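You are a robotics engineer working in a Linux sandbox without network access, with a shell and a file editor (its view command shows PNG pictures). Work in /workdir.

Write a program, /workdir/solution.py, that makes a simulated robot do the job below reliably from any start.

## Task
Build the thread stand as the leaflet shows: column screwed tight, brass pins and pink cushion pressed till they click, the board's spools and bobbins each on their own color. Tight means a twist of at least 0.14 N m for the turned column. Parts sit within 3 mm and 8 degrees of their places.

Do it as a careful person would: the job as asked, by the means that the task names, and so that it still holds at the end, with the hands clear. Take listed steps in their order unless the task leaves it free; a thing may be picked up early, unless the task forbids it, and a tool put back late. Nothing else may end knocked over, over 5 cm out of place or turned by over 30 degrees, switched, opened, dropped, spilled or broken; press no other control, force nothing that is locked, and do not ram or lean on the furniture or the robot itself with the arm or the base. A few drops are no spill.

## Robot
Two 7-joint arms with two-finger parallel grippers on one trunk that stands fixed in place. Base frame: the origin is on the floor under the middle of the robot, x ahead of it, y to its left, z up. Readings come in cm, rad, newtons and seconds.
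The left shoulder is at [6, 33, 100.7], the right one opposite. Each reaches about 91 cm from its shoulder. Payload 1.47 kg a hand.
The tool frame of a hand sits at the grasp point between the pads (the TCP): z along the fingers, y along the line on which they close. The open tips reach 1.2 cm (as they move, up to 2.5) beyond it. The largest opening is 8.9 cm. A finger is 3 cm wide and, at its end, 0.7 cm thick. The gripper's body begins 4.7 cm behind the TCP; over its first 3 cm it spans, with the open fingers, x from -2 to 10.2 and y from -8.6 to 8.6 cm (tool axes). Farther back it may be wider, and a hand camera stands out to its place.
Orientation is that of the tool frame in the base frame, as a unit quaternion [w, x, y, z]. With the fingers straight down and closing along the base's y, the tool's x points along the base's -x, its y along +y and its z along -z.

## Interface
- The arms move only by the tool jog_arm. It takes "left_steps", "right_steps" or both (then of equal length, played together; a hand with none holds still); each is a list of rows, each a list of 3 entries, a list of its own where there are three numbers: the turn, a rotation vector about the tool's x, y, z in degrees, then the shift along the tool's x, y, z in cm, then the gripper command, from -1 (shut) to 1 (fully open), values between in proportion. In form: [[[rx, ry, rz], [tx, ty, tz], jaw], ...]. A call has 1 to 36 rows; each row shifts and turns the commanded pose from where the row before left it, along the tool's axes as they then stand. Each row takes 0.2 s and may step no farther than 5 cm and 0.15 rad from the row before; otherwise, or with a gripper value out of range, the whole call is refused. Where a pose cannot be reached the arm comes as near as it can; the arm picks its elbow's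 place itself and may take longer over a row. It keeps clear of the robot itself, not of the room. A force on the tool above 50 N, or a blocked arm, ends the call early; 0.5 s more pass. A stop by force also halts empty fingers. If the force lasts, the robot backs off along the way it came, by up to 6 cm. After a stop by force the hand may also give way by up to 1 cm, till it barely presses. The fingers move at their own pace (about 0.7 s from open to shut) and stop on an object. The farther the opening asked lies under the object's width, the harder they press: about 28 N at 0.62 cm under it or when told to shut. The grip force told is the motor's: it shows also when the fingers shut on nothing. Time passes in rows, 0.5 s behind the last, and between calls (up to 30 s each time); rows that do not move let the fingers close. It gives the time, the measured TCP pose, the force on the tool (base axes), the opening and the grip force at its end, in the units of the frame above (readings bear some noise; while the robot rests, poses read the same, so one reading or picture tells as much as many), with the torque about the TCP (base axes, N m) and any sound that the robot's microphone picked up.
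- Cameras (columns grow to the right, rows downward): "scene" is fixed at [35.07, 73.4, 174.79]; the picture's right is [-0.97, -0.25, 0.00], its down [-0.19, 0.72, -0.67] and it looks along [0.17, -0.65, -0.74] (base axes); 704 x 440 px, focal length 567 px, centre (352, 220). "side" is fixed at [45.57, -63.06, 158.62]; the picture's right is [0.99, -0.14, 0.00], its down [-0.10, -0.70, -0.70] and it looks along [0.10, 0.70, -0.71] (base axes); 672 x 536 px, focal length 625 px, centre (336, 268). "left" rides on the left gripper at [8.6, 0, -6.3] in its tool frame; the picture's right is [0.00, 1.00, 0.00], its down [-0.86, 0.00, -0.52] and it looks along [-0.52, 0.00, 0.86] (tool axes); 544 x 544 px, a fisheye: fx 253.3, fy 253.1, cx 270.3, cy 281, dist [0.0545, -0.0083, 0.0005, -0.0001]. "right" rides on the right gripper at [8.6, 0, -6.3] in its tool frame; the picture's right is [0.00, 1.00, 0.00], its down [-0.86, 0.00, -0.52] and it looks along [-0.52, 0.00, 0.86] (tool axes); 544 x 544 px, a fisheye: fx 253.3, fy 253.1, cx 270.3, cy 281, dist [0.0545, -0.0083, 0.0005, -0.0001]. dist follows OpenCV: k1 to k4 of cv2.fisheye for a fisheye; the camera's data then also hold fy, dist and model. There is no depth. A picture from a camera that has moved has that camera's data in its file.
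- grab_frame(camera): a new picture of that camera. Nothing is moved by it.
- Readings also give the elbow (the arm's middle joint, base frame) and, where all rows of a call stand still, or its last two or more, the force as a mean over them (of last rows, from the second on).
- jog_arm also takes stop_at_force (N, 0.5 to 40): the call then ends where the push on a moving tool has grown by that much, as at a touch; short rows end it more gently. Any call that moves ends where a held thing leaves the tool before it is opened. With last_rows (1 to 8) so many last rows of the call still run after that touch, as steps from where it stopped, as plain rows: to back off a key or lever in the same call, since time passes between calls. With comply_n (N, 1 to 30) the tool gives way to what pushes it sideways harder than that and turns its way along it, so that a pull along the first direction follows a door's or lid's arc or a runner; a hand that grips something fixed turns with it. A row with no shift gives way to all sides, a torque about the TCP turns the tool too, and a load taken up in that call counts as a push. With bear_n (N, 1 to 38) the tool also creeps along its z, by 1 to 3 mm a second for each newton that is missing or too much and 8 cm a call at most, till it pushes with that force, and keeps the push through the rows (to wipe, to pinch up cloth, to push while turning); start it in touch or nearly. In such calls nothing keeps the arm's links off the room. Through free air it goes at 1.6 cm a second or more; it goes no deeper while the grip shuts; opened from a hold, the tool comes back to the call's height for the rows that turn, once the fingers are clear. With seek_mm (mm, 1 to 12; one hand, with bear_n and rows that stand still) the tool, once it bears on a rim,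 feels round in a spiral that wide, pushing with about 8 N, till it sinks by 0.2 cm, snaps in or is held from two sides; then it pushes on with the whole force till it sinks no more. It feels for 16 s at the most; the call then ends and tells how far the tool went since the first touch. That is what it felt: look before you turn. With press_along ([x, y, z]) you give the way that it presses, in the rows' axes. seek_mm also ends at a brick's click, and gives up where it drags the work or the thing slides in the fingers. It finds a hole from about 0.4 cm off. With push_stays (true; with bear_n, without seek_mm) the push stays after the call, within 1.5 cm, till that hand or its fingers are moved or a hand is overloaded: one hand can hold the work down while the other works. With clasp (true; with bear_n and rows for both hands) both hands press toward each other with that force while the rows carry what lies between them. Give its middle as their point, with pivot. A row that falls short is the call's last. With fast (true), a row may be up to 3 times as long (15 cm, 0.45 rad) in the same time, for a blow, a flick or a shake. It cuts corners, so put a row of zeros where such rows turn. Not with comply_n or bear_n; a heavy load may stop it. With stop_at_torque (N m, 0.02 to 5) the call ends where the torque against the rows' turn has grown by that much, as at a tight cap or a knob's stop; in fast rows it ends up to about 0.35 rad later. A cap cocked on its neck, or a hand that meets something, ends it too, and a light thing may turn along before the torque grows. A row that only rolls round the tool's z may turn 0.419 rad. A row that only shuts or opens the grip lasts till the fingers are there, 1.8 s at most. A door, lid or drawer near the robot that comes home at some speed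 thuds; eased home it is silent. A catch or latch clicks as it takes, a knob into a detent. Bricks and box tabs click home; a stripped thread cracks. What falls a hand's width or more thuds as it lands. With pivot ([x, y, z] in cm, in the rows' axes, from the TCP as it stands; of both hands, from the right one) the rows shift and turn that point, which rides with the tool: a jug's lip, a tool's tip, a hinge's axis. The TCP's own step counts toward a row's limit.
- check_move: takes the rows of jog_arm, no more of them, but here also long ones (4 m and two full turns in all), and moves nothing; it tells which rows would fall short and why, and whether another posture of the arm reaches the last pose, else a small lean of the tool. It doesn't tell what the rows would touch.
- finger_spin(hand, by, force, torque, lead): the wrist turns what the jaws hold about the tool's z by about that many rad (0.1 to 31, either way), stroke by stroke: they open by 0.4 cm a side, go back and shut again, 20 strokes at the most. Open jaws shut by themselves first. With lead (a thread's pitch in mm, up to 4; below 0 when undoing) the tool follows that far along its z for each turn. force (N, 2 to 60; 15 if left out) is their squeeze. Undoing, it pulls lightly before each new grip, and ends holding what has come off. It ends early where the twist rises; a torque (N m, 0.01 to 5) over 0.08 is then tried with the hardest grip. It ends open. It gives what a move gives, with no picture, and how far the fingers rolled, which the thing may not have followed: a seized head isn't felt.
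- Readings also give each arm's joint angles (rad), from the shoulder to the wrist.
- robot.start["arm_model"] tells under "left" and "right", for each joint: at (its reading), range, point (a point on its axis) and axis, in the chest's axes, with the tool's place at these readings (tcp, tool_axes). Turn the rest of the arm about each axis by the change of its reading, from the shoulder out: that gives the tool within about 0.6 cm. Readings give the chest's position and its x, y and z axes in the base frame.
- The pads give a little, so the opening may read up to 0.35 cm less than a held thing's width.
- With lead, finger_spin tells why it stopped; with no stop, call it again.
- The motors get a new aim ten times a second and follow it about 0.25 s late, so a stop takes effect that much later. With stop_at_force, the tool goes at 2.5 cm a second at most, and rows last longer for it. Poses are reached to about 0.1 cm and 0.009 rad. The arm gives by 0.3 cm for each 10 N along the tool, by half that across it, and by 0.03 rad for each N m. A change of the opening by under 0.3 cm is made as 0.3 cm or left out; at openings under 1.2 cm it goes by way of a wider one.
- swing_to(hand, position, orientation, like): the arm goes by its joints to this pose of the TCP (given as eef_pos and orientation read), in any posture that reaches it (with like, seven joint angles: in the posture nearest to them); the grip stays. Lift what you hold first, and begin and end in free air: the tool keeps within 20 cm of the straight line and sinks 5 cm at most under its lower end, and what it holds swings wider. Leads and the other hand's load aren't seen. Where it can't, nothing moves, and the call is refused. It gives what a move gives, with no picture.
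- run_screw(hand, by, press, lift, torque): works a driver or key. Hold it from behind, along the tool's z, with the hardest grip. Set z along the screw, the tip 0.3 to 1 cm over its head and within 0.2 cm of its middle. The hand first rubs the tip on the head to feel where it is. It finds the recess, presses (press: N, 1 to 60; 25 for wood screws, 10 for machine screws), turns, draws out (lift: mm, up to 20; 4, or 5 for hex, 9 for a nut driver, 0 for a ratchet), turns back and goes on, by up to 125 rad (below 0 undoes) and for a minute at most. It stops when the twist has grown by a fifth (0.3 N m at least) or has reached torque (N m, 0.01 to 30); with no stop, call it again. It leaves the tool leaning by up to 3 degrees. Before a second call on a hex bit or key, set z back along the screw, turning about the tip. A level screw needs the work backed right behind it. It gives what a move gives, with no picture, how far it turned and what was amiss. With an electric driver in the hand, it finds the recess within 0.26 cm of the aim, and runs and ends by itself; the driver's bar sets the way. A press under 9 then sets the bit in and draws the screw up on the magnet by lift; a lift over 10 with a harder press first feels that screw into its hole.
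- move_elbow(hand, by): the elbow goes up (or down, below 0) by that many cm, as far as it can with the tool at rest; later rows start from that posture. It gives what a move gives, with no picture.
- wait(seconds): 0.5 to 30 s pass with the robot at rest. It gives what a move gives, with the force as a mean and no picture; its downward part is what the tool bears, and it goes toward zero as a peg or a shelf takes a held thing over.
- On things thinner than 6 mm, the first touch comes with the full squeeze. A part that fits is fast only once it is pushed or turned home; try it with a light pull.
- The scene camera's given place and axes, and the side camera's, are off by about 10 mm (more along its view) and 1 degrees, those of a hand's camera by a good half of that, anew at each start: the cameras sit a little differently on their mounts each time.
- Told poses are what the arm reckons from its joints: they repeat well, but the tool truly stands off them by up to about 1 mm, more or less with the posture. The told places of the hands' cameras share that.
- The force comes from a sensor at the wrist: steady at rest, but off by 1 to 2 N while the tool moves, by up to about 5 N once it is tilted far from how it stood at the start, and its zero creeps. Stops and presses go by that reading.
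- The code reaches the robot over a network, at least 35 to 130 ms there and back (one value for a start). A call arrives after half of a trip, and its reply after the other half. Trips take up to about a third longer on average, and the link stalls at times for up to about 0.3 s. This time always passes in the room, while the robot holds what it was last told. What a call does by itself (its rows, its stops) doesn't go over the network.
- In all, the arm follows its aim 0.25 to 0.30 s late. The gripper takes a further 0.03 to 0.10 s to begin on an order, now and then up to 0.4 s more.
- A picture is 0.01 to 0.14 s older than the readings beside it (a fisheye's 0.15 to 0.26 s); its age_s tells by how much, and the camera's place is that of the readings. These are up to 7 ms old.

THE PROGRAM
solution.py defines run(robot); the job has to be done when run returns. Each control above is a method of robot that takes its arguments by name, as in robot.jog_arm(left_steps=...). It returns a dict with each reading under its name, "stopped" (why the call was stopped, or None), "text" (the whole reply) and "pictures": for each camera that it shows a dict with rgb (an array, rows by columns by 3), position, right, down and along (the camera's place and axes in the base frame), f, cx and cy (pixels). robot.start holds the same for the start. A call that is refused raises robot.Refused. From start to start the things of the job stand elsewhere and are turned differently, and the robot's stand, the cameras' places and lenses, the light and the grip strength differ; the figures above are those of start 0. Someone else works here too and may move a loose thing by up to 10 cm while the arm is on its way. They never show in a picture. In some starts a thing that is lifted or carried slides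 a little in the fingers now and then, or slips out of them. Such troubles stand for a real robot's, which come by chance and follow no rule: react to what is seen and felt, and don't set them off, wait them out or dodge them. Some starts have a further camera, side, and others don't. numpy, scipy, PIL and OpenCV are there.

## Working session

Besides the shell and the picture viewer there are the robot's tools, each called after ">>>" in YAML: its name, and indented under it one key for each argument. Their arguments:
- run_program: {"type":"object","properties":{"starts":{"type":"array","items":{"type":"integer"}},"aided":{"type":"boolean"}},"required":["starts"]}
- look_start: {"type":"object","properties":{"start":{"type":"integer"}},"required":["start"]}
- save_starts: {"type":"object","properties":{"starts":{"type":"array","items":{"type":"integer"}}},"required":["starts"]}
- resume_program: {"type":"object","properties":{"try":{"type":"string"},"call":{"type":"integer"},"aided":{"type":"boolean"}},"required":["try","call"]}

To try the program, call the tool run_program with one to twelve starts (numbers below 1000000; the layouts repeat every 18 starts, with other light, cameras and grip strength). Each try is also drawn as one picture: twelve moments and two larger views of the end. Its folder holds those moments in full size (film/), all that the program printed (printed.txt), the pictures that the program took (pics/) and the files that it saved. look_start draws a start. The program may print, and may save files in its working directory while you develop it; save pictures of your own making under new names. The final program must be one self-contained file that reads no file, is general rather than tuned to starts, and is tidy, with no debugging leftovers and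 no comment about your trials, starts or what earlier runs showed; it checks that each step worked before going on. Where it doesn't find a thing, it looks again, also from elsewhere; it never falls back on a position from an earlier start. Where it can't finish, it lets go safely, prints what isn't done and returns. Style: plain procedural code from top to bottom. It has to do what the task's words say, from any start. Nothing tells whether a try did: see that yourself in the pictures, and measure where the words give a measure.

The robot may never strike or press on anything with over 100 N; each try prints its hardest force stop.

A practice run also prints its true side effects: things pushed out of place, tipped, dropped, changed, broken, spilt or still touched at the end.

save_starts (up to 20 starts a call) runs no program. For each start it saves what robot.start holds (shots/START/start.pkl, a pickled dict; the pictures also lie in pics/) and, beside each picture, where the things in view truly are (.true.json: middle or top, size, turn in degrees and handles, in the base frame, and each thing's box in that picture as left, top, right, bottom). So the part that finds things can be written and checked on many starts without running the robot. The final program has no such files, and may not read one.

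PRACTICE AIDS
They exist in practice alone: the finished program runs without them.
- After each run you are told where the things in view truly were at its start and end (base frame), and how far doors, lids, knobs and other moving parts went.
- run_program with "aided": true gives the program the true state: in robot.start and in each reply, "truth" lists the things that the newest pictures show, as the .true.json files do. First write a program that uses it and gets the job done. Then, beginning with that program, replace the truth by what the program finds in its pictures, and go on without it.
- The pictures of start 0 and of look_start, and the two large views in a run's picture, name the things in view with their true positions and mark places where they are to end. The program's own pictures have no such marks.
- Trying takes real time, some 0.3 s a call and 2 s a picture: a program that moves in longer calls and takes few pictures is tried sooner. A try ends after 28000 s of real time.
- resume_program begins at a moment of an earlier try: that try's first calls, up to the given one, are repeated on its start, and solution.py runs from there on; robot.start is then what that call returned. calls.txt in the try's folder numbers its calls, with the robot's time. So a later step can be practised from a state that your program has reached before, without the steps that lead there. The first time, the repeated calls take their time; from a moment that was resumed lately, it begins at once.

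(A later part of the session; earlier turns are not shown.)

```bash
cd /workdir; cat src/f_steps.py src/x_debug.py src/x_truth.py
```

```text
# ---------------------------------------------------------------- taking and leaving

def held_part(job, hand):
    """The hand's load, placed in the room."""
    position, frame = pose_of(job, hand)
    load = job["load"][hand]
    return placed(load, position + frame @ load["foot"], frame @ load["axis"])


def take_as_load(job, hand, part, width):
    """Notes where a part sits in the hand; the pads have centred it between them."""
    position, frame = pose_of(job, hand)
    flat = np.array([1.0, 0.0, 1.0])
    job["load"][hand] = dict(placed(part, (part["foot"] - position) @ frame * flat, part["axis"] @ frame * flat), width=width)


def reach_around(job, hand, part, position, frame, opening):
    """Brings the open fingers round a part, looking at it on the way; returns the part as seen, or None."""
    start = way_out(job, hand, position, frame, opening)
    if start is None or not give_way_to(job, hand) or not travel(job, hand, start, frame, opening):
        return None
    view = look(job, hand)
    seen = seen_again(job, [view], part)
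    if seen is None:
        forget(job, part)
    if seen is None or forget_moved(job, [view], part):
        return None
    error = middle_of(seen) - middle_of(part)
    if np.linalg.norm(error) > 0.1:
        move_straight(job, hand, start + error, frame)
    if settle_at(job, hand, position + error, frame, step=0.4, stop_at_force=5):
        if np.linalg.norm(pose_of(job, hand)[0] - position - error) > 0.3:
            move_straight(job, hand, start + error, frame, step=0.8)
            forget(job, part)
            return None
        shift(job, hand, 0.12 * UP)
    return seen


def pick(job, plan):
    """Takes a part as planned and lifts it clear."""
    hand, width = plan["hand"], plan["load"]["width"]
    seen = reach_around(job, hand, plan["part"], plan["position"], plan["frame"], plan["opening"])
    if seen is None:
        return False
    set_opening(job, hand, 0)
    if abs(width_of(job, hand) - width) < 0.33:
        take_as_load(job, hand, seen, width)
        forget(job, seen)
    else:
        set_opening(job, hand, plan["opening"])
    withdraw(job, hand)
    forget(job, seen)
    return job["load"][hand] is not None


def let_go(job, hand):
    """Opens the fingers where they are and takes them away."""
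    part = held_part(job, hand)
    job["load"][hand] = None
    set_opening(job, hand, width_of(job, hand) + RELEASE_PLAY + 0.1)
    remember(job, part)
    withdraw(job, hand)
    return part


def check_hold(job, hand):
    """Looks at how the load sits in the fingers now."""


def hover(job, hand, goal, height):
    """Carries the load to this height over its goal; returns the tool pose that has it at the goal, or None."""
    for position, frame in leaving_poses(job, hand, goal, height)[:5]:
        if travel(job, hand, position + height * UP, frame):
            return position, frame
        if job["load"][hand] is None:
            break
    return None


def set_down(job, hand, goals):
    """Puts the load on the board at the first of these poses that can be reached."""
    for goal in goals:
        pose = hover(job, hand, goal, 2.0)
        if job["load"][hand] is None:
            return False
        if pose is not None:
            shift(job, hand, -2.5 * UP, step=0.2, stop_at_force=2.5)
            if job["load"][hand] is None:
                return False
            part = let_go(job, hand)
            seen = seen_again(job, [look(job, hand)], placed(part, goal["foot"], goal["axis"]), (0.4, 0.4, 0.04))
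            forget(job, part) if seen is None else remember(job, seen)
            return True
    return False


def put_aside(job, hand):
    """Frees the hand of its load, on a free spot of the board if it can, else right under it."""
    if job["load"][hand] is not None:
        part = held_part(job, hand)
        set_down(job, hand, resting_places(job, part, middle_of(part)))
    if job["load"][hand] is not None:
        shift(job, hand, -20 * UP, step=0.3, stop_at_force=2.5)
    if job["load"][hand] is not None:
        forget(job, let_go(job, hand))


# ---------------------------------------------------------------- fitting

def steady_force(job, hand):
    jog(job, hand, still_rows(job, hand, 3))
    return force_on(job, hand)


def ease(job, hand, unloaded):
    """Gives way to what pushes the tool sideways; returns the step taken."""
    push = (steady_force(job, hand) - unloaded) * (1, 1, 0)
    step = unit(push) * min(0.014 * np.linalg.norm(push), 0.2) * (np.linalg.norm(push) > 2.5)
    if step.any():
        shift(job, hand, step)
    return step


def tap(job, hand, start, frame, depth):
    """Lowers the load from a point till it touches; returns where the tool ends."""
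    position = pose_of(job, hand)[0]
    points = np.array([np.r_[position[:2], max(position[2], start[2])], start, start])
    stopped = jog(job, hand, rows_through(job, hand, points, [frame] * 3))
    if not stopped:
        shift(job, hand, -depth * UP, step=0.15, stop_at_force=2.5)
    return pose_of(job, hand)[0]


def feel_in(job, hand, home, frame, seat):
    """Taps round the seat, each time where the hole most likely is, till the load sinks in.

    home is where the tool should be with the load on its seat.
    """
    steps = np.arange(-0.75, 0.76, 0.025)
    grid = np.stack(np.meshgrid(steps, steps, indexing="ij"), axis=-1)
    belief = sum(share / doubt ** 2 * np.exp(-0.5 * np.sum(grid ** 2, axis=-1) / doubt ** 2)
                 for share, doubt in ((0.8, 0.1), (0.2, 0.25)))
    level, above = seat["entry"], 0.8
    if job["load"][hand]["kind"] == "pin":
        level = tap(job, hand, home + (0.9, 0, level + above), frame, above + 0.6)[2] - home[2]
        above = 0.3
    for _ in range(45):
        if job["load"][hand] is None:
            return False
        chance = ndimage.gaussian_filter(belief, 0.7 * seat["play"] / 0.025)
        aim = grid[np.unravel_index(chance.argmax(), chance.shape)]
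        end = tap(job, hand, home + (*aim, level + above), frame, above + seat["sink"] + 0.25) - home
        if end[2] < level - seat["sink"]:
            return job["load"][hand] is not None
        level, above = max(level, end[2]) if above < 0.5 else max(end[2], level - 0.15), 0.3
        belief *= 1 - 0.9 / (1 + np.exp((np.linalg.norm(grid - end[:2], axis=-1) - seat["play"]) / 0.02))
    return False


def slide_down(job, hand, height, unloaded):
    """Lowers a load that is on its peg till the tool is at this height or the load rests; returns what is left."""
    for _ in range(3):
        ease(job, hand, unloaded)
        before = pose_of(job, hand)[0][2]
        if before - height < 0.1 or job["load"][hand] is None:
            break
        if not shift(job, hand, (height - before) * UP, step=0.25, stop_at_force=4):
            break
        if pose_of(job, hand)[0][2] - height < 0.45:
            break
    return pose_of(job, hand)[0][2] - height


def press_till_click(job, hand, way, unloaded):
    """Presses the load down by about this way, harder each time, till it clicks."""
    job["heard"] = ""
    bottom = pose_of(job, hand)[0][2] - way
    for force in (16, 25, 35):
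        ease(job, hand, unloaded)
        if job["load"][hand] is None:
            break
        stopped = shift(job, hand, (bottom - 0.035 * force - pose_of(job, hand)[0][2]) * UP, step=0.07, stop_at_force=force)
        if "snap" in job["heard"] or not stopped:
            break
    return "snap" in job["heard"]


def seat_part(job, hand, seat):
    """Brings the load onto its seat, presses it home if it is a push fit, and lets it go."""
    kind = job["load"][hand]["kind"]
    for gap in seat["gaps"]:
        pose = hover(job, hand, placed(job["load"][hand], seat["foot"] + gap * UP, UP), seat["entry"] + 0.9 - gap)
        if pose is not None or job["load"][hand] is None:
            break
    if pose is None:
        return None
    home, frame = pose[0] - gap * UP, pose[1]
    check_hold(job, hand)
    unloaded = force_on(job, hand)
    if not feel_in(job, hand, home, frame, seat):
        move_straight(job, hand, home + (seat["entry"] + 2) * UP, frame, step=0.8)
        return None
    if kind in ("pin", "cushion"):
        clicked = press_till_click(job, hand, pose_of(job, hand)[0][2] - home[2], unloaded)
        if job["load"][hand] is not None and steady_force(job, hand)[2] - unloaded[2] > 4:
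            shift(job, hand, 0.025 * (force_on(job, hand)[2] - unloaded[2]) * UP)
    else:
        slide_down(job, hand, home[2] + (gap if gap and kind != "column" else gap - 0.3), unloaded)
        clicked = False
    if job["load"][hand] is None:
        return None
    ease(job, hand, unloaded)
    return dict(placed(let_go(job, hand), seat["foot"], UP), clicked=clicked)


def stroke_plans(job, column):
    """Ways to turn the standing column stroke by stroke: hand, first tool pose and the stroke's angle."""
    band = KINDS["column"]["bands"][0]
    feet, axes, firmness = holds_for("column", band)
    steep = axes[:, 2] < -0.95
    positions, frames = poses_around(column, feet[steep], axes[steep])
    scores = rate_poses(job, column, positions, frames, band[2], band[2] + 1.3, 4.5)
    scores = scores + (firmness[steep] - np.abs(feet[steep, 0] + 6 * axes[steep, 0]))[:, None]
    plans = []
    for count in (12, 8, 5, 3):
        worst = np.min([np.roll(scores, i, axis=2) for i in range(count + 1)], axis=0) + 0.15 * count
        for flat in np.argsort(-worst, axis=None)[:3]:
            side, hold, first = np.unravel_index(flat, worst.shape)
            if np.isfinite(worst[side, hold, first]):
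                plans.append((worst[side, hold, first], HANDS[side], positions[hold, first], frames[hold, first], count * np.pi / 12))
    return [plan[1:] for plan in sorted(plans, key=lambda plan: -plan[0])]


def turn_about(job, hand, centre, pose, start, end, step, **options):
    """Turns the tool clockwise round an upright axis, from one angle past a pose to another."""
    angles = np.linspace(start, end, 1 + int(np.ceil(abs(end - start) / step)))[1:]
    spins = turn(-angles[:, None] * UP)
    positions = centre + spins @ (pose[0] - centre) - 0.1 * angles[:, None] / (2 * np.pi) * UP
    return jog(job, hand, rows_through(job, hand, positions, spins @ pose[1]), **options)


def twist_on(job, hand, centre):
    """The torque on the tool round an upright axis, in N m."""
    arm = (pose_of(job, hand)[0] - centre) / 100
    return job["reading"][hand + "_wrist_torque"][2] + np.cross(arm, job["reading"][hand + "_force"])[2]


def screw_tight(job, column):
    """Turns the column down its thread till the twist rises; returns the hand that did it, or None."""
    width = KINDS["column"]["bands"][0][2]
    for hand, position, frame, stroke in stroke_plans(job, column)[:4]:
        seen = reach_around(job, hand, column, position, frame, width + 1.3)
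        if seen is not None or "foot" not in job["parts"][column["id"]]:
            break
    else:
        return None
    if seen is None:
        return None
    centre, pose = middle_of(seen), pose_of(job, hand)
    unloaded = steady_force(job, hand)
    turned, tight = 0, False
    while turned < 10 * np.pi and not tight:
        set_opening(job, hand, width - 0.3)
        if abs(width_of(job, hand) - width) > 0.33:
            break
        step = ease(job, hand, unloaded)
        centre, pose = centre + step, (pose[0] + step, pose[1])
        stopped = turn_about(job, hand, centre, pose, 0, stroke, 0.12, stop_at_torque=0.2)
        angle = -Rotation.from_matrix(pose_of(job, hand)[1] @ pose[1].T @ turn(stroke / 2 * UP)).as_rotvec()[2] + stroke / 2
        turned += angle
        tight = bool(stopped) and turned > 4 * np.pi
        set_opening(job, hand, width + 1.3)
        if not tight:
            turn_about(job, hand, centre, pose, angle, 0, 0.14)
    set_opening(job, hand, width + 1.3)
    withdraw(job, hand)
    return hand if tight else None


# ---------------------------------------------------------------- the steps

def seat_of(job, part):
    """Where a part is to end; the pins fill the holes from the back."""
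    colour = part.get("colour")
    if part["kind"] == "pin":
        colour = COLOURS[::-1][sum(p["kind"] == "pin" and p["done"] for p in job["parts"])]
    seat = SEATS[part["kind"]]
    return dict(seat, foot=on_base(job, (*HOLES.get(colour, (0, 0)), seat["height"])))


def next_plans(job, kind):
    """Plans for the part of this kind that should go next: of those that can go straight, the hardest."""
    choices = [plans_for(job, part, seat_of(job, part)) for part in other_parts(job) if part["kind"] == kind and not part["done"]]
    choices = [plans for plans in choices if plans]
    straight = [plans for plans in choices if plans[0]["seat"] and plans[0]["score"] > GOOD_PLAN and kind != "pin"]
    if straight:
        return min(straight, key=lambda plans: plans[0]["score"])
    return max(choices, key=lambda plans: plans[0]["score"], default=[])


def finish_part(job, hand, part):
    """Screws or presses home a part that has been let go on its seat, and looks whether it is there."""
    if part["kind"] == "column":
        loose = placed(part, part["foot"] + 0.3 * UP, UP)
        remember(job, loose)
        hand = screw_tight(job, loose)
        if hand is None:
            return False
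        remember(job, part)
        refit_base(job, hand)
        return True
    if part["kind"] in ("pin", "cushion") and not part["clicked"]:
        job["heard"] = ""
        push_on(job, HANDS, part["foot"] + (length_of(part["kind"]) + 0.5) * UP, 38, 2.0)
        return "snap" in job["heard"]
    return True


def do_step(job, kind):
    """Fits all parts of a kind."""
    setbacks = 0
    while setbacks < 8 and any(part["kind"] == kind and not part["done"] for part in job["parts"]):
        if missing(job):
            search(job, thorough=setbacks > 2)
        plans = next_plans(job, kind)
        for plan in plans[:1] + plans[1::4][:5]:
            if pick(job, plan) or missing(job):
                break
        else:
            setbacks += 2
            for part in other_parts(job):
                if part["kind"] == kind and not part["done"]:
                    forget(job, part)
            continue
        hand = plan["hand"]
        if job["load"][hand] is None:
            setbacks += 1
        elif plan["seat"] is None:
            setbacks += 0.5 if set_down(job, hand, [plan["goal"]]) else 1
        else:
            part = seat_part(job, hand, plan["seat"])
            if part is not None and finish_part(job, hand, part):
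                job["parts"][part["id"]].update(foot=part["foot"], axis=UP, done=True)
                setbacks = 0
            else:
                forget(job, plan["part"])
                setbacks += 1
        put_aside(job, hand)
    return setbacks < 8


def new_job(robot):
    start = robot.start
    kinds = [("cushion", ()), ("spool", COLOURS), ("bobbin", COLOURS), ("column", ()), ("collar", ())] + 4 * [("pin", ())]
    parts = [dict(kind=kind, done=False, **extra) for kind, colours in kinds
             for extra in [dict(colour=colour) for colour in colours] or [{}]]
    return dict(robot=robot, reading=start, heard="", parts=[dict(part, id=i) for i, part in enumerate(parts)],
                shoulder={hand: np.add(start["arm_model"][hand]["point"][0], start["chest position"]) for hand in HANDS},
                jaw=dict.fromkeys(HANDS, 1.0), load=dict.fromkeys(HANDS),
                mount={hand: np.zeros(6) for hand in HANDS}, offset={hand: np.zeros(3) for hand in HANDS})


def build(job):
    views = []
    for hand in HANDS:
        near = get_bearings(job, hand) or get_bearings(job, hand)
        if near is None:
            return
        views += near + views_from(job, hand, board_poses(job, hand))
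    find_missing(job, views)
    for kind in SEATS:
        if not do_step(job, kind):
            return


def run(robot):
    job = new_job(robot)
    build(job)
    for hand in HANDS:
        put_aside(job, hand)
        park(job, hand)
    left = [name_of(part) for part in job["parts"] if not part["done"]]
    print("Not done: " + ", ".join(left) + "." if left else "The thread stand is built.")


# ======================================================== DEV ONLY
import time as _time, pickle as _pickle, traceback as _tb
np.set_printoptions(precision=2, suppress=True, linewidth=200)
_LOG=open('log.txt','w'); _D=[0]; _J={}; _N=[0]; _SHOTS=[]; _T0=_time.time()
def log(*a):
    j=_J.get('job'); print('%4d %6.1f'%(_N[0],j['reading']['time'] if j else 0),' '*_D[0],*a,file=_LOG,flush=True)
def _short(v):
    j=_J.get('job')
    if isinstance(v,dict) and 'robot' in v: return ''
    if isinstance(v,dict) and 'score' in v: return 'plan(%s %s %.1f w%.2f+%.1f slant %d lean %d roll %d %s)'%(v['hand'],name_of(v['part']),v['score'],v['load']['width'],v['opening']-v['load']['width'],np.degrees(np.arctan2(v['load']['axis'][0],-v['load']['axis'][2])),angle_between(v['frame'][:,2],-UP),np.degrees(coordinates(j,v['hand'],v['position'],v['frame'])[5]),'final' if v['seat'] else 'RELAY')
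    if isinstance(v,dict) and 'kind' in v: return name_of(v)+(' %s %s'%(in_stand(j,middle_of(v)),v['axis']) if 'foot' in v else '')+(' m%.2f c%.2f'%(v['match'],v.get('cover',9)) if 'match' in v else '')
    if isinstance(v,dict): return '{}'
    if isinstance(v,(list,tuple)): return '[%d]'%len(v)+(_short(v[0]) if len(v) and isinstance(v[0],dict) and 'score' in v[0] else '')
    if isinstance(v,np.ndarray): return str(v) if v.size<7 else ''
    if isinstance(v,float): return '%.2f'%v
    return str(v)
def _trace(name,enter=True,only_fail=False):
    f=globals()[name]
    def g(*a,**k):
        if enter: log('>',name,*[_short(x) for x in a])
        _D[0]+=1; _J.setdefault('stack',[]).append(name)
        try: r=f(*a,**k)
        finally: _D[0]-=1; _J['stack'].pop()
        if not only_fail or r is None or r is False: log('<',name,*([] if enter else [_short(x) for x in a]),'=',_short(r))
        return r
    globals()[name]=g
class _Robot:
    def __init__(s,r): s.r=r; s.start=r.start; s.Refused=r.Refused
    def __getattr__(s,n):
        def f(**k):
            _N[0]+=1; r=getattr(s.r,n)(**k)
            if n=='grab_frame':
                j=_J['job']; h=k['camera']; _J['truth']=r.get('truth')
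                p=dict(r['pictures'][h]); p['jpg']=cv2.imencode('.jpg',p.pop('rgb'),[cv2.IMWRITE_JPEG_QUALITY,97,cv2.IMWRITE_JPEG_SAMPLING_FACTOR,cv2.IMWRITE_JPEG_SAMPLING_FACTOR_444])[1]
                p.update(hand=h,n=_N[0],stack=list(_J['stack']),tool=pose_of(j,h),width=width_of(j,h),truth=r.get('truth'),job=_pickle.dumps({a:b for a,b in j.items() if a not in('robot','reading')})); _SHOTS.append(p)
            elif n!='check_move':
                h=k.get('hand') or ('left' if 'left_steps' in k else 'right'); st=_J['stack'][-1] if _J['stack'] else ''
                if r.get('heard') or (r['stopped'] and st not in('tap',)) or st in('press_till_click','slide_down','screw_tight','push_on'):
                    log('  .',st,np.array(r[h+'_eef_pos']),'F',np.array(r[h+'_force']),'T',np.array(r[h+'_wrist_torque']),'w',r[h+'_width'],r[h+'_gripper_force'],r.get('heard',''),(r['stopped'] or '').split(': ')[-1][:60])
                if 'short' in r['text']: log('  SHORT',[l for l in r['text'].split('\n') if 'short' in l])
            return r
        return f
def _true_error(part):
    ts=[t for t in truth_parts(_J.get('truth') or []) if name_of(t)==name_of(part)]
    if not ts: return ''
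    t=min(ts,key=lambda t:np.linalg.norm(middle_of(t)-middle_of(part)))
    return 'true-est %s tilt %.0f'%(middle_of(t)-middle_of(part),angle_between(t['axis'],UP))
_new_job=new_job
def new_job(robot):
    _J['stack']=[]; _J['job']=_new_job(_Robot(robot)); return _J['job']
_tap=tap
def tap(job,hand,start,frame,depth):
    _J['stack'].append('tap'); r=_tap(job,hand,start,frame,depth); _J['stack'].pop()
    log('tap aim',start-_J['home'],'end',r-_J['home'],'F',np.array(job['reading'][hand+'_force'])-_J['f0'],'' if job['reading']['stopped'] else 'free'); return r
_feel=feel_in
def feel_in(job,hand,home,frame,seat):
    _J['home']=home; _J['f0']=force_on(job,hand); log('lean %d'%angle_between(frame[:,2],-UP),'x',frame[:,0]); return _feel(job,hand,home,frame,seat)
_check=check_hold
def check_hold(job,hand):
    a=held_part(job,hand); n=len(_SHOTS); r=_check(job,hand)
    if len(_SHOTS)==n: look(job,hand)
    b=held_part(job,hand); log('hold',job['load'][hand]['foot'],job['load'][hand]['axis'],'moved',middle_of(b)-middle_of(a),'%.1f'%angle_between(a['axis'],b['axis']),_true_error(b)); return r
_letgo=let_go
def let_go(job,hand):
    r=_letgo(job,hand)
    if _J.get('truth'): look(job,hand); log('released',_true_error(r))
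    return r
_gb=get_bearings
def get_bearings(job,hand):
    r=_gb(job,hand); log('bearings',hand,job.get('base'),job['mount'][hand],job['offset'][hand]); return r
for _n in 'do_step search pick seat_part set_down screw_tight press_till_click feel_in slide_down push_on finish_part check_hold let_go'.split(): _trace(_n)
for _n in 'locate next_plans ease refit_base'.split(): _trace(_n,False)
for _n in 'travel way_out hover reach_around'.split(): _trace(_n,False,True)
_sa=seen_again
def seen_again(job,views,part,*a):
    r=_sa(job,views,part,*a)
    if r is None or _J['stack'][-1]!='forget_moved': log('seen_again',_short(part),'->',None if r is None else '%s m%.2f c%.2f %s'%(middle_of(r)-middle_of(part),r['match'],r['cover'],_true_error(r)))
    return r
_fm=forget_moved
def forget_moved(*a):
    _J['stack'].append('forget_moved'); r=_fm(*a); _J['stack'].pop(); return r
_run=run
def run(robot):
    try: _run(robot)
    except Exception: log(_tb.format_exc()); print('CRASH',_tb.format_exc()[-400:])
    log('end; real %.0f s'%(_time.time()-_T0)); _pickle.dump(_SHOTS,open('shots.pkl','wb'))

def truth_parts(things):
    parts=[]
    for t in things:
        n=t['name']; kind=[k for k in ('collar','column','cushion','pin','spool','bobbin') if k in n]
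        if not kind or 'base' in n: continue
        kind=kind[0]; a=np.radians(t['yaw']-90); b=np.radians(t['tilt'])
        axis=np.array([np.sin(b)*np.cos(a),np.sin(b)*np.sin(a),np.cos(b)])
        p=dict(kind=kind,axis=axis,foot=np.array(t['centre'])-axis*t['size'][2]/2,id=len(parts))
        if kind in('spool','bobbin'): p['colour']=n.split()[0]
        parts.append(p)
    return parts
def truth_job(robot,start,things):
    parts=truth_parts(things)
    pins=[p for p in parts if p['kind']=='pin']
    top=max(pins,key=lambda p:p['foot'][1])['foot']
    job=dict(robot=robot,reading=start,jaw={h:1 for h in HANDS},load={h:None for h in HANDS},parts=parts)
    job['shoulder']={h:np.array(start['arm_model'][h]['point'][0])+start['chest position'] for h in HANDS}
    job['stand']=dict(origin=np.array([top[0]+5.8,top[1]+12.5,88.9]),axes=np.eye(3))
    return job
```

```bash
cd /workdir; cat src/c_look.py src/c_parts.py
```

```text
# ---------------------------------------------------------------- pictures

def camera_of(job, view, mount=None):
    """Place and axes of a view's camera, corrected by how it truly sits on its hand."""
    mount = job["mount"][view["hand"]] if mount is None else mount
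    return view["position"] - job["offset"][view["hand"]] + view["axes"] @ mount[:3], view["axes"] @ turn(mount[3:])


def bent(view, angle):
    k1, k2, k3, k4 = view["dist"]
    square = angle * angle
    return angle * (1 + square * (k1 + square * (k2 + square * (k3 + square * k4))))


def project(view, camera, points):
    local = (points - camera[0]) @ camera[1]
    radius = np.hypot(local[..., 0], local[..., 1]) + 1e-9
    scale = bent(view, np.minimum(np.arctan2(radius, local[..., 2]), 1.5)) / radius
    return local[..., :2] * scale[..., None] * view["focal"] + view["centre"]


def rays(view, camera, pixels):
    flat = (pixels - view["centre"]) / view["focal"]
    angles = np.linspace(0, 1.5, 300)
    angle = np.interp(np.linalg.norm(flat, axis=-1), bent(view, angles), angles)[..., None]
    return np.concatenate([unit(flat) * np.sin(angle), np.cos(angle)], axis=-1) @ camera[1].T


def pixel_values(image, pixels):
    """Values at the nearest pixels; the picture's border stands for all that lies outside."""
    columns = np.clip(pixels[..., 0] + 0.5, 0, image.shape[1] - 1).astype(np.intp)
    rows = np.clip(pixels[..., 1] + 0.5, 0, image.shape[0] - 1).astype(np.intp)
    return image[rows, columns]


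def clear_pixels(view, camera, tool, width):
    """Where a picture shows the room and not the gripper or the lens's rim."""
    height, breadth = view["shape"]
    clear = np.zeros((height, breadth), np.uint8)
    cv2.circle(clear, tuple(int(v) for v in view["centre"]), int(1.1 * view["focal"][0]), 1, -1)
    clear[[0, 1, -2, -1]] = clear[:, [0, 1, -2, -1]] = 0
    pad, tip = width / 2, tip_reach(width)
    for side in (-1, 1):
        fingers = [(x, side * (pad + y), tip - z) for x in (-1.5, 1.5)
                   for y, z in ((0, 0), (0.8, 0), (1.5, 1.2), (0, 3), (1.6, 3), (0, 5), (4, 5))]
        corners = project(view, camera, tool[0] + np.array(fingers) @ tool[1].T)
        cv2.fillConvexPoly(clear, cv2.convexHull(corners.round().astype(np.int32)), 0)
    clear[int(project(view, camera, tool[0] + tool[1] @ (2.4, 0, -4.2))[1]):] = 0
    return cv2.erode(clear, np.ones((5, 5), np.uint8)) > 0


def grey_of(job, view, rgb):
    """The colour that the grey board has in this picture."""
    samples = rgb[::8, ::8][view["clear"][::8, ::8]]
    if "stand" in job:
        x, y = np.meshgrid(np.arange(-9.5, 9.6), np.arange(-32, 32.1))
        points = np.stack([x, y, 0 * x + BOARD[2][1]], axis=-1)[(np.abs(x) > 8.5) | (np.abs(y) > 9.5)]
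        pixels = project(view, camera_of(job, view), on_stand(job, points))
        seen = pixel_values(view["clear"], pixels)
        if seen.sum() > 60:
            samples = pixel_values(rgb, pixels[seen])
    brightest = samples.max(axis=1)
    greyish = (samples.min(axis=1) > 0.7 * brightest) & (brightest > 50) & (brightest < 250)
    return np.median(samples[greyish], axis=0) if greyish.sum() > 20 else np.full(3, 140, np.float32)


def make_view(job, hand, picture, tool, width):
    """A picture with its camera, and with its colours balanced on the board."""
    left, _, right = np.linalg.svd(np.array([picture["right"], picture["down"], picture["along"]]).T)
    view = dict(hand=hand, position=np.array(picture["position"]), axes=left @ right, dist=picture["dist"],
                focal=np.array([picture["f"], picture["fy"]]), centre=np.array([picture["cx"], picture["cy"]]),
                shape=picture["rgb"].shape[:2])
    view["clear"] = clear_pixels(view, camera_of(job, view), tool, width)
    rgb = cv2.GaussianBlur(picture["rgb"].astype(np.float32), (0, 0), 0.6)
    rgb = rgb * (np.float32(BOARD_GREY) / grey_of(job, view, rgb)).astype(np.float32)
    hue, saturation, value = cv2.split(cv2.cvtColor(rgb, cv2.COLOR_RGB2HSV))
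    shares = dict(dark=(0.3 - value) / 0.15, white=(value - 0.6) / 0.1 * (saturation < 0.2))
    for name, ranges in PAINTS.items():
        shares[name] = np.maximum.reduce([
            np.minimum.reduce([0.5 + ((high - low) / 2 - np.abs((hue - (low + high) / 2 + 180) % 360 - 180)) / 5,
                               0.5 + (saturation - least) / 0.14, (value - 0.03) / 0.04])
            for low, high, least in ranges])
    view["paint"] = {name: (255 * np.clip(share, 0, 1) * view["clear"]).astype(np.uint8) for name, share in shares.items()}
    red, green, blue = cv2.split(np.log(rgb + 0.08))
    view["tones"] = np.dstack([(red + green + blue) / 4, red - green, (red + green) / 2 - blue])
    return view


def look(job, hand):
    picture = job["robot"].grab_frame(camera=hand)["pictures"][hand]
    return make_view(job, hand, picture, pose_of(job, hand), width_of(job, hand))


def nearest_edges(view, pixels, normals, reach):
    """Along each normal, the place and the strength of the best colour step within reach."""
    steps = np.arange(-reach - 1.5, reach + 1.6, 0.5)
    line = (pixels[:, None] + steps[:, None] * normals[:, None]).astype(np.float32)
    tones = cv2.remap(view["tones"], line[..., 0], line[..., 1], cv2.INTER_LINEAR)
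    rise = np.linalg.norm(tones[:, 4:] - tones[:, :-4], axis=2)
    before, middle, after, steps = rise[:, :-2], rise[:, 1:-1], rise[:, 2:], steps[3:-3]
    peaks = np.sqrt(middle) * (middle >= before) * (middle > after) * (1 - 0.5 * (steps / reach) ** 2)
    best = np.arange(len(pixels)), peaks.argmax(axis=1)
    bend = np.minimum(before[best] - 2 * middle[best] + after[best], -1e-6)
    offsets = steps[best[1]] + 0.25 * np.clip((before[best] - after[best]) / bend, -1, 1)
    strength = middle[best] * (peaks[best] > 0) * pixel_values(view["clear"], pixels)
    return pixels + offsets[:, None] * normals, strength


def normals_of(view, camera, points, tangents):
    """Pixels of points on an outline, with the outline's normals in the picture."""
    pixels = project(view, camera, points)
    along = unit(project(view, camera, points + 0.01 * tangents) - pixels)
    return pixels, np.c_[along[:, 1], -along[:, 0]]


# ---------------------------------------------------------------- finding the base and the cameras' mounts

def ring(count):
    angles = np.arange(count) * 2 * np.pi / count
    return np.c_[np.cos(angles), np.sin(angles), 0 * angles]


def spots_of(view, colour, count):
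    """Middles and areas of the largest spots of a colour."""
    mask = cv2.morphologyEx((view["paint"][colour] > 127).astype(np.uint8), cv2.MORPH_OPEN, np.ones((2, 2), np.uint8))
    _, _, stats, middles = cv2.connectedComponentsWithStats(mask)
    order = 1 + np.argsort(-stats[1:, cv2.CC_STAT_AREA])[:count]
    return [(middles[i] - 0.5, stats[i, cv2.CC_STAT_AREA]) for i in order if stats[i, cv2.CC_STAT_AREA] >= 12]


def stand_at(values):
    return dict(origin=np.array(values[:3]), axes=turn(values[3] * UP))


def find_base(job, view):
    """The base's frame from three of its dots, as (x, y, z, turn), or None."""
    camera, colours = camera_of(job, view), ("yellow", "green", "blue")
    model = np.array([complex(*HOLES[colour]) for colour in colours])
    best, least = None, 0.6
    for spots in itertools.product(*[spots_of(view, colour, 8) for colour in colours]):
        lines = rays(view, camera, np.array([middle for middle, _ in spots]))
        seen = (lines[:, 0] + 1j * lines[:, 1]) / np.maximum(-lines[:, 2], 0.05)
        (scale, middle), *_ = np.linalg.lstsq(np.c_[model, np.ones(3)], seen, rcond=None)
        height = 1 / max(abs(scale), 1e-6)
        areas = np.array([area for _, area in spots]) / view["focal"].prod() * height ** 2 / np.abs(lines[:, 2]) ** 3
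        misfit = np.abs(seen - scale * model - middle).max() * height + np.abs(np.sqrt(areas / np.pi) - DOT_RADIUS).mean()
        if misfit < least:
            best = np.r_[camera[0] + height * np.array([middle.real, middle.imag, -1]), np.angle(scale)]
            least = misfit
    return best


def fit_to_dots(job, hand, views, base, free):
    """Fits the camera's mount (6 values) and the base's frame (4 values) to the dots, as far as they are free.

    Returns both and the misfit in pixels.
    """
    middles = np.array([(*HOLES[colour], 0) for colour in COLOURS])
    rims = (middles[:, None] + DOT_RADIUS * ring(40)).reshape(-1, 3)
    tangents = np.tile(np.cross(UP, ring(40)), (4, 1))
    values = np.r_[job["mount"][hand], base]

    def in_room(points):
        return values[6:9] + points @ turn(values[9] * UP).T

    def misfits(chosen):
        values[free] = chosen
        found = [np.sum((project(view, camera_of(job, view, values[:6]), in_room(points)) - pixels) * normals, axis=1)
                 for view, points, pixels, normals in marks]
        return np.concatenate(found + [values[:3] * 0.5, values[3:6] * 30])

    marks = []
    for view, (colour, middle) in itertools.product(views, zip(COLOURS, middles)):
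        outline = project(view, camera_of(job, view), in_room(middle + DOT_RADIUS * ring(12)))
        area = cv2.contourArea(outline.astype(np.float32))
        for pixel, size in spots_of(view, colour, 4):
            if np.linalg.norm(pixel - outline.mean(axis=0)) < 0.7 * np.sqrt(area) and 0.7 < size / area < 1.3:
                marks.append((view, np.array([middle, middle]), np.array([pixel, pixel]), np.eye(2)))
    if len(marks) < len(free):
        return values[:6], values[6:], np.inf
    values[free] = least_squares(misfits, values[free], loss="soft_l1").x
    for reach in (5, 3, 2):
        marks = []
        for view in views:
            pixels, normals = normals_of(view, camera_of(job, view, values[:6]), in_room(rims), tangents @ turn(values[9] * UP).T)
            edges, strength = nearest_edges(view, pixels, normals, reach)
            marks.append((view, *(a[strength > 0.08] for a in (rims, edges, normals))))
        values[free] = least_squares(misfits, values[free], loss="cauchy", f_scale=0.6).x
    return values[:6], values[6:], np.median(np.abs(misfits(values[free])))


# ---------------------------------------------------------------- finding the parts

@functools.cache
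def shape_of(kind):
    """A kind's profile with the outward normals of its stretches, and a map of what is solid."""
    corners = np.array([row[:2] for row in PROFILES[kind]], float)
    steps = np.diff(corners, axis=0)
    solid = np.zeros((600, 200), np.uint8)
    cv2.fillPoly(solid, [np.round((corners + (0, 0.2)) * 50).astype(np.int32)], 1)
    return dict(corners=corners, normals=unit(steps[:, ::-1] * (1, -1)), lengths=np.linalg.norm(steps, axis=1),
                paints=[row[2] for row in PROFILES[kind][:-1]], solid=cv2.erode(solid, np.ones((5, 5), np.uint8)) > 0)


def outline_of(kind, eye):
    """Points and tangents of the edges that show from an eye, all in the part's own frame."""
    shape = shape_of(kind)
    corners, normals, paints = shape["corners"], shape["normals"], shape["paints"]
    points, tangents = [], []
    for i in range(1, len(normals)):
        outward = ring(int(np.clip(corners[i, 0] * 18, 10, 40)))
        circle = corners[i, 0] * outward + corners[i, 1] * UP
        before, after = (np.sum((n[0] * outward + n[1] * UP) * (eye - circle), axis=1) > 0 for n in normals[i - 1:i + 1])
        marked = paints[i - 1] != paints[i] or normals[i - 1] @ normals[i] < 0.4
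        keep = (before | after) if marked else (before != after)
        points.append(circle[keep])
        tangents.append(np.cross(UP, outward)[keep])
    for (r0, z0), (r1, z1), (out, up), length in zip(corners, corners[1:], normals, shape["lengths"]):
        cosine = (r0 - up * (eye[2] - z0) / out) / max(np.hypot(*eye[:2]), 1e-6) if abs(out) > 0.05 else 2
        for side in (-1, 1) if abs(cosine) < 1 and length > 0.4 else ():
            angle = np.arctan2(eye[1], eye[0]) + side * np.arccos(cosine)
            ends = np.array([(r * np.cos(angle), r * np.sin(angle), z) for r, z in ((r0, z0), (r1, z1))])
            count = int(length / 0.3)
            points.append(ends[0] + (ends[1] - ends[0]) * (np.arange(count)[:, None] + 0.5) / count)
            tangents.append(np.tile(unit(ends[1] - ends[0]), (count, 1)))
    points, tangents = np.concatenate(points), np.concatenate(tangents)
    sight = points[:, None] + unit(eye - points)[:, None] * np.geomspace(0.12, 10, 28)[:, None]
    cells = np.stack([np.hypot(sight[..., 0], sight[..., 1]), sight[..., 2] + 0.2], axis=-1) * 50
    seen = ~pixel_values(shape["solid"], cells).any(axis=1)
    return points[seen], tangents[seen]


@functools.cache
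def surface_of(kind):
    """Patches of a kind's painted surface: points (from its middle), normals with areas, paints."""
    shape = shape_of(kind)
    grain = np.sqrt(radius_of(kind) * length_of(kind)) / 3.2
    points, normals, paints = [], [], []
    for a, b, normal, length, paint in zip(shape["corners"], shape["corners"][1:], shape["normals"],
                                           shape["lengths"], shape["paints"]):
        rows = int(np.ceil(length / grain))
        for row in range(rows if paint and length > 0.2 else 0):
            radius, height = a + (b - a) * (row + 0.5) / rows
            outward = ring(max(4, int(2 * np.pi * radius / grain))) @ turn(len(points) * UP)
            area = 2 * np.pi * radius * length / rows / len(outward) * (3 if paint in ("dark", "white") else 1)
            points.append(radius * outward + (height - length_of(kind) / 2) * UP)
            normals.append((normal[0] * outward + normal[1] * UP) * area)
            paints += [paint] * len(outward)
    return np.concatenate(points).astype(np.float32), np.concatenate(normals).astype(np.float32), np.array(paints)


def paint_of(part):
    return part.get("colour") or dict(pin="brass", cushion="pink").get(part["kind"], "wood")


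def blot(job, view, points):
    """The pixels that a convex body through these points covers."""
    mask = np.zeros(view["shape"], np.uint8)
    pixels = project(view, camera_of(job, view), points)
    cv2.fillConvexPoly(mask, cv2.convexHull(np.clip(pixels, -999, 999).round().astype(np.int32)), 1)
    return cv2.dilate(mask, np.ones((3, 3), np.uint8)) > 0


def evidence_for(job, view, part):
    """For each paint of a part, how far each pixel speaks for the part (1) or against it (-1)."""
    evidence = {}
    eye = camera_of(job, view)[0]
    others = [(other, blot(job, view, part_balls(other)[:, :3])) for other in other_parts(job, part)
              if np.linalg.norm(middle_of(other) - eye) < 60]
    for name in set(surface_of(part["kind"])[2]):
        paint = paint_of(part) if name == "own" else name
        share = view["paint"][paint].astype(np.float32) / 255
        known = np.zeros(view["shape"], bool)
        if paint in HOLES:
            known |= blot(job, view, on_stand(job, (*HOLES[paint], 0) + (DOT_RADIUS + 0.1) * ring(24)))
        if paint in ("wood", "brass"):
            known |= blot(job, view, on_stand(job, np.clip(9.5 * ring(48), -6.6, 6.6)[:, None] - np.outer((0, 2), UP)).reshape(-1, 3))
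        for other, covered in others:
            if paint_of(other) == paint or {paint_of(other), paint} in ({"wood", "brass"}, {"wood", "pink"}, {"yellow", "brass"}):
                known |= covered
        against = (1 - share) * (0.3 if paint in ("dark", "white", "brass") else 1)
        if part["kind"] == "bobbin":
            against *= 1 - 0.8 * (view["paint"]["white"] > 127)
        evidence[name] = (share * ~known - against) * view["clear"]
    return evidence


def cover_of(job, views, evidence, kind, middles, axes):
    """For poses of a part: how much of its paint the views confirm, and how much they should show."""
    points, normals, paints = surface_of(kind)
    frames = frame_along(axes).astype(np.float32).transpose(0, 2, 1)
    points, normals = middles[:, None].astype(np.float32) + points @ frames, normals @ frames
    confirmed, due = np.zeros(len(middles)), np.zeros(len(middles))
    for view, maps in zip(views, evidence):
        camera = [a.astype(np.float32) for a in camera_of(job, view)]
        sight = camera[0] - points
        size = np.maximum(np.einsum("nmi,nmi->nm", normals, sight), 0) / np.einsum("nmi,nmi->nm", sight, sight) ** 1.25
        pixels = project(view, camera, points)
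        due += (size * pixel_values(view["clear"], pixels)).sum(axis=1)
        for name, image in maps.items():
            confirmed += (size[:, paints == name] * pixel_values(image, pixels[:, paints == name])).sum(axis=1)
    return confirmed, due


def likely_places(job, views, evidence, part, count):
    """The places on and about the board at which the views agree most on the part's paint."""
    name = "own" if "colour" in part else paint_of(part)
    x, y, z = np.meshgrid(np.arange(-15, 24, 0.4), np.arange(-46, 46, 0.4), np.arange(-2.6, 2.4, 0.6), indexing="ij")
    grid = on_stand(job, np.stack([x, y, z], axis=-1)).astype(np.float32)
    votes, voters = np.zeros(x.shape, np.float32), np.zeros(x.shape, np.float32)
    for view, maps in zip(views, evidence):
        camera = [a.astype(np.float32) for a in camera_of(job, view)]
        pixels = project(view, camera, grid)
        weight = pixel_values(view["clear"], pixels) / np.sum((grid - camera[0]) ** 2, axis=-1) ** 2 * 25 ** 4
        votes += weight * np.maximum(pixel_values(maps[name], pixels), 0)
        voters += weight
    blur = (0.4, 0.4, 2.0) if part["kind"] == "pin" else min(radius_of(part["kind"]), 1.5) * np.array([1.4, 1.4, 0.9])
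    votes = ndimage.gaussian_filter((votes / (voters + 0.3)) ** 2, blur)
    votes[(x > 11.5) & (np.abs(y) < 21) | (np.hypot(x - WOOL_CONE["foot"][0], y - WOOL_CONE["foot"][1]) < 6)] = 0
    if part["kind"] == "pin":
        votes[box_distance(np.stack([x, y, 0 * z - 1], axis=-1), RACK) < 0] *= 6
    places = []
    for _ in range(count):
        best = np.unravel_index(votes.argmax(), votes.shape)
        if votes[best] > 0.02:
            places.append(grid[best].astype(float))
        votes[np.hypot(x - x[best], y - y[best]) < 3.5] = 0
    return places


def views_of(job, views, point, count=6):
    """The views that show a point best."""
    eyes = [camera_of(job, view) for view in views]
    seen = [(np.linalg.norm(eye[0] - point), i) for i, (view, eye) in enumerate(zip(views, eyes))
            if pixel_values(view["clear"], project(view, eye, point + 0.8 * ring(4))).any()]
    return [i for distance, i in sorted(seen)[:count] if distance < 2 * min(seen)[0] + 4]


def at_rest(job, kind, middles, axes):
    """These middles of a part, raised or lowered till it lies on the fixtures."""
    rims = part_balls(dict(kind=kind, axis=UP, foot=-length_of(kind) / 2 * UP))[:, :3]
    points = in_stand(job, middles[:, None] + rims @ frame_along(axes).transpose(0, 2, 1))
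    floor = np.full(points.shape[:-1], TABLE[2][1])
    for box in FIXTURES:
        over = np.all([(points[..., i] > box[i][0] + 0.1) & (points[..., i] < box[i][1] - 0.1) for i in (0, 1)], axis=0)
        if kind == "pin" and box is RACK:
            over &= np.abs(axes[:, 2:]) < 0.95
        floor[over] = np.maximum(floor[over], box[2][1])
    return middles + (floor - points[..., 2]).max(axis=1)[:, None] * UP


def poses_by_paint(job, views, evidence, part, place):
    """Distinct poses near a place that explain the paint in the views, the best first."""
    rng, kind = np.random.default_rng(0), part["kind"]
    axes = np.concatenate([[UP] * 3, ring(16), unit(ring(6) + 2 * UP), unit(ring(6) + 0.7 * UP), [-UP]])
    middles = np.tile(place, (len(axes), 1))
    for step, tilt, tries in ((0.6, 0, 30), (0.35, 0.15, 16), (0.2, 0.12, 20), (0.12, 0.08, 24), (0.06, 0.04, 24)):
        moves = rng.normal(size=(3, len(axes), tries, 3)) * (np.arange(tries) > 0)[:, None]
        middles = middles[:, None] + step * (moves[0] + moves[1] * axes[:, None] * length_of(kind) / 3)
        axes = unit(axes[:, None] + moves[2] * tilt * (np.arange(tries) % 2)[:, None]).reshape(-1, 3)
        middles = at_rest(job, kind, middles.reshape(-1, 3), axes)
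        scores = cover_of(job, views, evidence, kind, middles, axes)[0].reshape(-1, tries)
        order = np.argsort(-scores.max(axis=1))[:max(8, len(scores) * 2 // 3)]
        middles, axes = (a.reshape(-1, tries, 3)[order, scores[order].argmax(axis=1)] for a in (middles, axes))
    poses, least = [], max(0.5 * scores.max(), 0)
    for middle, axis, score in zip(middles, axes, scores[order].max(axis=1)):
        for way in (1,) if KINDS[kind]["two_way"] else (1, -1):
            likeness = [pose["axis"] @ axis * way for pose in poses]
            if max(np.abs(likeness) if KINDS[kind]["two_way"] else likeness, default=0) < 0.96 and score > least:
                poses.append(placed(part, middle - way * axis * length_of(kind) / 2, way * axis))
    return poses[:4]


def in_sight(job, eye, points):
    """Which points no fixture hides from an eye."""
    eye, points = in_stand(job, eye), in_stand(job, points) + 0.1 * UP
    boxes = np.array(FIXTURES)
    crossings = (boxes - eye[:, None]) / (points - eye + 1e-9)[:, None, :, None]
    enter, leave = crossings.min(axis=3).max(axis=2), crossings.max(axis=3).min(axis=2)
    return ~((enter < leave) & (enter > 0) & (enter < 1)).any(axis=1)


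def edge_marks(job, view, part, reach):
    """The part's outline in its own frame, with the nearest edges of a view, their normals and weights.

    Near a camera the normals are shortened, so that a misfit of 1 stays about a millimetre.
    """
    camera, frame = camera_of(job, view), frame_along(part["axis"])
    points, tangents = outline_of(part["kind"], (camera[0] - part["foot"]) @ frame)
    pixels, normals = normals_of(view, camera, part["foot"] + points @ frame.T, tangents @ frame.T)
    clear = pixel_values(view["clear"], pixels) & in_sight(job, camera[0], part["foot"] + points @ frame.T)
    if not clear.any():
        return view, points[:0], pixels[:0], normals[:0], np.zeros(0)
    scale = max(1, 0.085 * view["focal"][0] / np.linalg.norm(camera[0] - middle_of(part)))
    edges, strength = nearest_edges(view, pixels[clear], normals[clear], reach * scale)
    return view, points[clear], edges, normals[clear] / scale, np.clip(strength / 0.3 - 0.2, 0, 1)


def fit_to_edges(job, views, part, reaches, slack=(1.0, 0.5), axes=np.eye(3)):
    """Moves a part onto the edges in the views; "match" tells which share of its outline is there.

    slack is how far its place (cm) and its axis (rad) are in doubt beforehand, along the given axes.
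    """
    half = length_of(part["kind"]) / 2 * UP
    first = part

    def moved(values):
        frame = turn(values[3:] @ frame_along(part["axis"]).T[:2]) @ frame_along(part["axis"])
        return middle_of(part) + values[:3], frame

    def misfits(values):
        middle, frame = moved(values)
        seen = [np.sum((project(view, camera_of(job, view), middle + (points - half) @ frame.T) - edges) * normals, axis=1)
                for view, points, edges, normals, _ in marks]
        return np.concatenate(seen + [2 * (middle - middle_of(first)) @ axes / slack[0],
                                      2 * (frame[:, 2] - first["axis"]) @ axes / slack[1]])

    for reach in reaches:
        marks = [edge_marks(job, view, part, reach) for view in views]
        strength = np.concatenate([mark[4] for mark in marks])
        values = np.zeros(5)
        offsets = misfits(values)
        slopes = np.array([misfits(nudge) - offsets for nudge in np.eye(5) * 1e-3]).T / 1e-3
        for _ in range(5):
            left = (offsets + slopes @ values)[:-6]
            weights = np.sqrt(np.r_[strength / (1 + (left / (0.3 * reach)) ** 2), np.ones(6)])
            values = np.linalg.lstsq(slopes * weights[:, None], -offsets * weights, rcond=None)[0]
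        middle, frame = moved(values)
        part = placed(part, middle - frame @ half, frame[:, 2])
    return dict(part, match=np.sum(strength * np.exp(-(left / 0.8) ** 2)) / max(len(left), 20))


def fit_resting(job, views, part, reaches):
    """Fits a part to the edges; it is taken to stand or lie level unless a tilt fits clearly better."""
    kind = part["kind"]
    free = fit_to_edges(job, views, part, reaches)
    standing = abs(free["axis"][2]) > 0.7
    level = UP * np.sign(free["axis"][2]) if standing else unit(free["axis"] * (1, 1, 0))
    if kind == "column" and not standing:
        level = unit(level - 0.025 * UP)
    middle = at_rest(job, kind, middle_of(free)[None], level[None])[0]
    if angle_between(level, free["axis"]) > min(15 / radius_of(kind), 20) or abs(middle[2] - middle_of(free)[2]) > 0.7:
        return free
    pose = placed(free, middle - level * length_of(kind) / 2, level)
    pose = fit_to_edges(job, views, pose, (3, 2, 1.5), ((1, 1, 0.01), 0.001 if standing else (0.5, 0.5, 0.001)))
    return pose if pose["match"] > free["match"] - 0.1 else free


def cover_share(job, views, evidence, part):
    confirmed, due = cover_of(job, views, evidence, part["kind"], middle_of(part)[None], part["axis"][None])
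    return confirmed[0] / max(due[0], 1e-6)


def locate(job, views, part):
    """The part as the views show it, or None."""
    evidence = [evidence_for(job, view, part) for view in views]
    best, most = None, 1.4
    for place in likely_places(job, views, evidence, part, 5):
        chosen = views_of(job, views, place)
        near, maps = [views[i] for i in chosen], [evidence[i] for i in chosen]
        for pose in poses_by_paint(job, near, maps, part, place) if len(near) > 1 else ():
            pose = fit_resting(job, near, pose, (3, 3, 2, 1.5))
            pose["cover"] = cover_share(job, near, maps, pose)
            if pose["match"] > LEAST_MATCH and pose["cover"] + 4 * pose["match"] > most:
                best, most = pose, pose["cover"] + 4 * pose["match"]
    if best is not None and KINDS[part["kind"]]["two_way"] and best["axis"][2] < 0:
        best = reversed_part(best)
    return best


def seen_again(job, views, part, slack=(0.25, 0.25, 0.04)):
    """The part, corrected a little by these views, or None if it isn't where it should be."""
    pose = fit_to_edges(job, views, part, (3, 2, 1.5), (slack, 0.03))
    pose["cover"] = cover_share(job, views, [evidence_for(job, view, part) for view in views], pose)
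    return pose if pose["match"] > 0.2 and pose["cover"] + 4 * pose["match"] > 1.1 else None


def well_in_view(job, view, part):
    """Whether a view shows the place of a part from near and with nothing before it."""
    camera, points = camera_of(job, view), part_balls(part)[:, :3]
    line = middle_of(part) + (camera[0] - middle_of(part)) * np.linspace(0.02, 0.6, 30)[:, None]
    free = min((part_distance(line, other).min() for other in other_parts(job, part)), default=9)
    shown = pixel_values(view["clear"], project(view, camera, points)) & in_sight(job, camera[0], points)
    return np.linalg.norm(camera[0] - middle_of(part)) < 30 and free > 0.6 * radius_of(part["kind"]) and shown.mean() > 0.75
```

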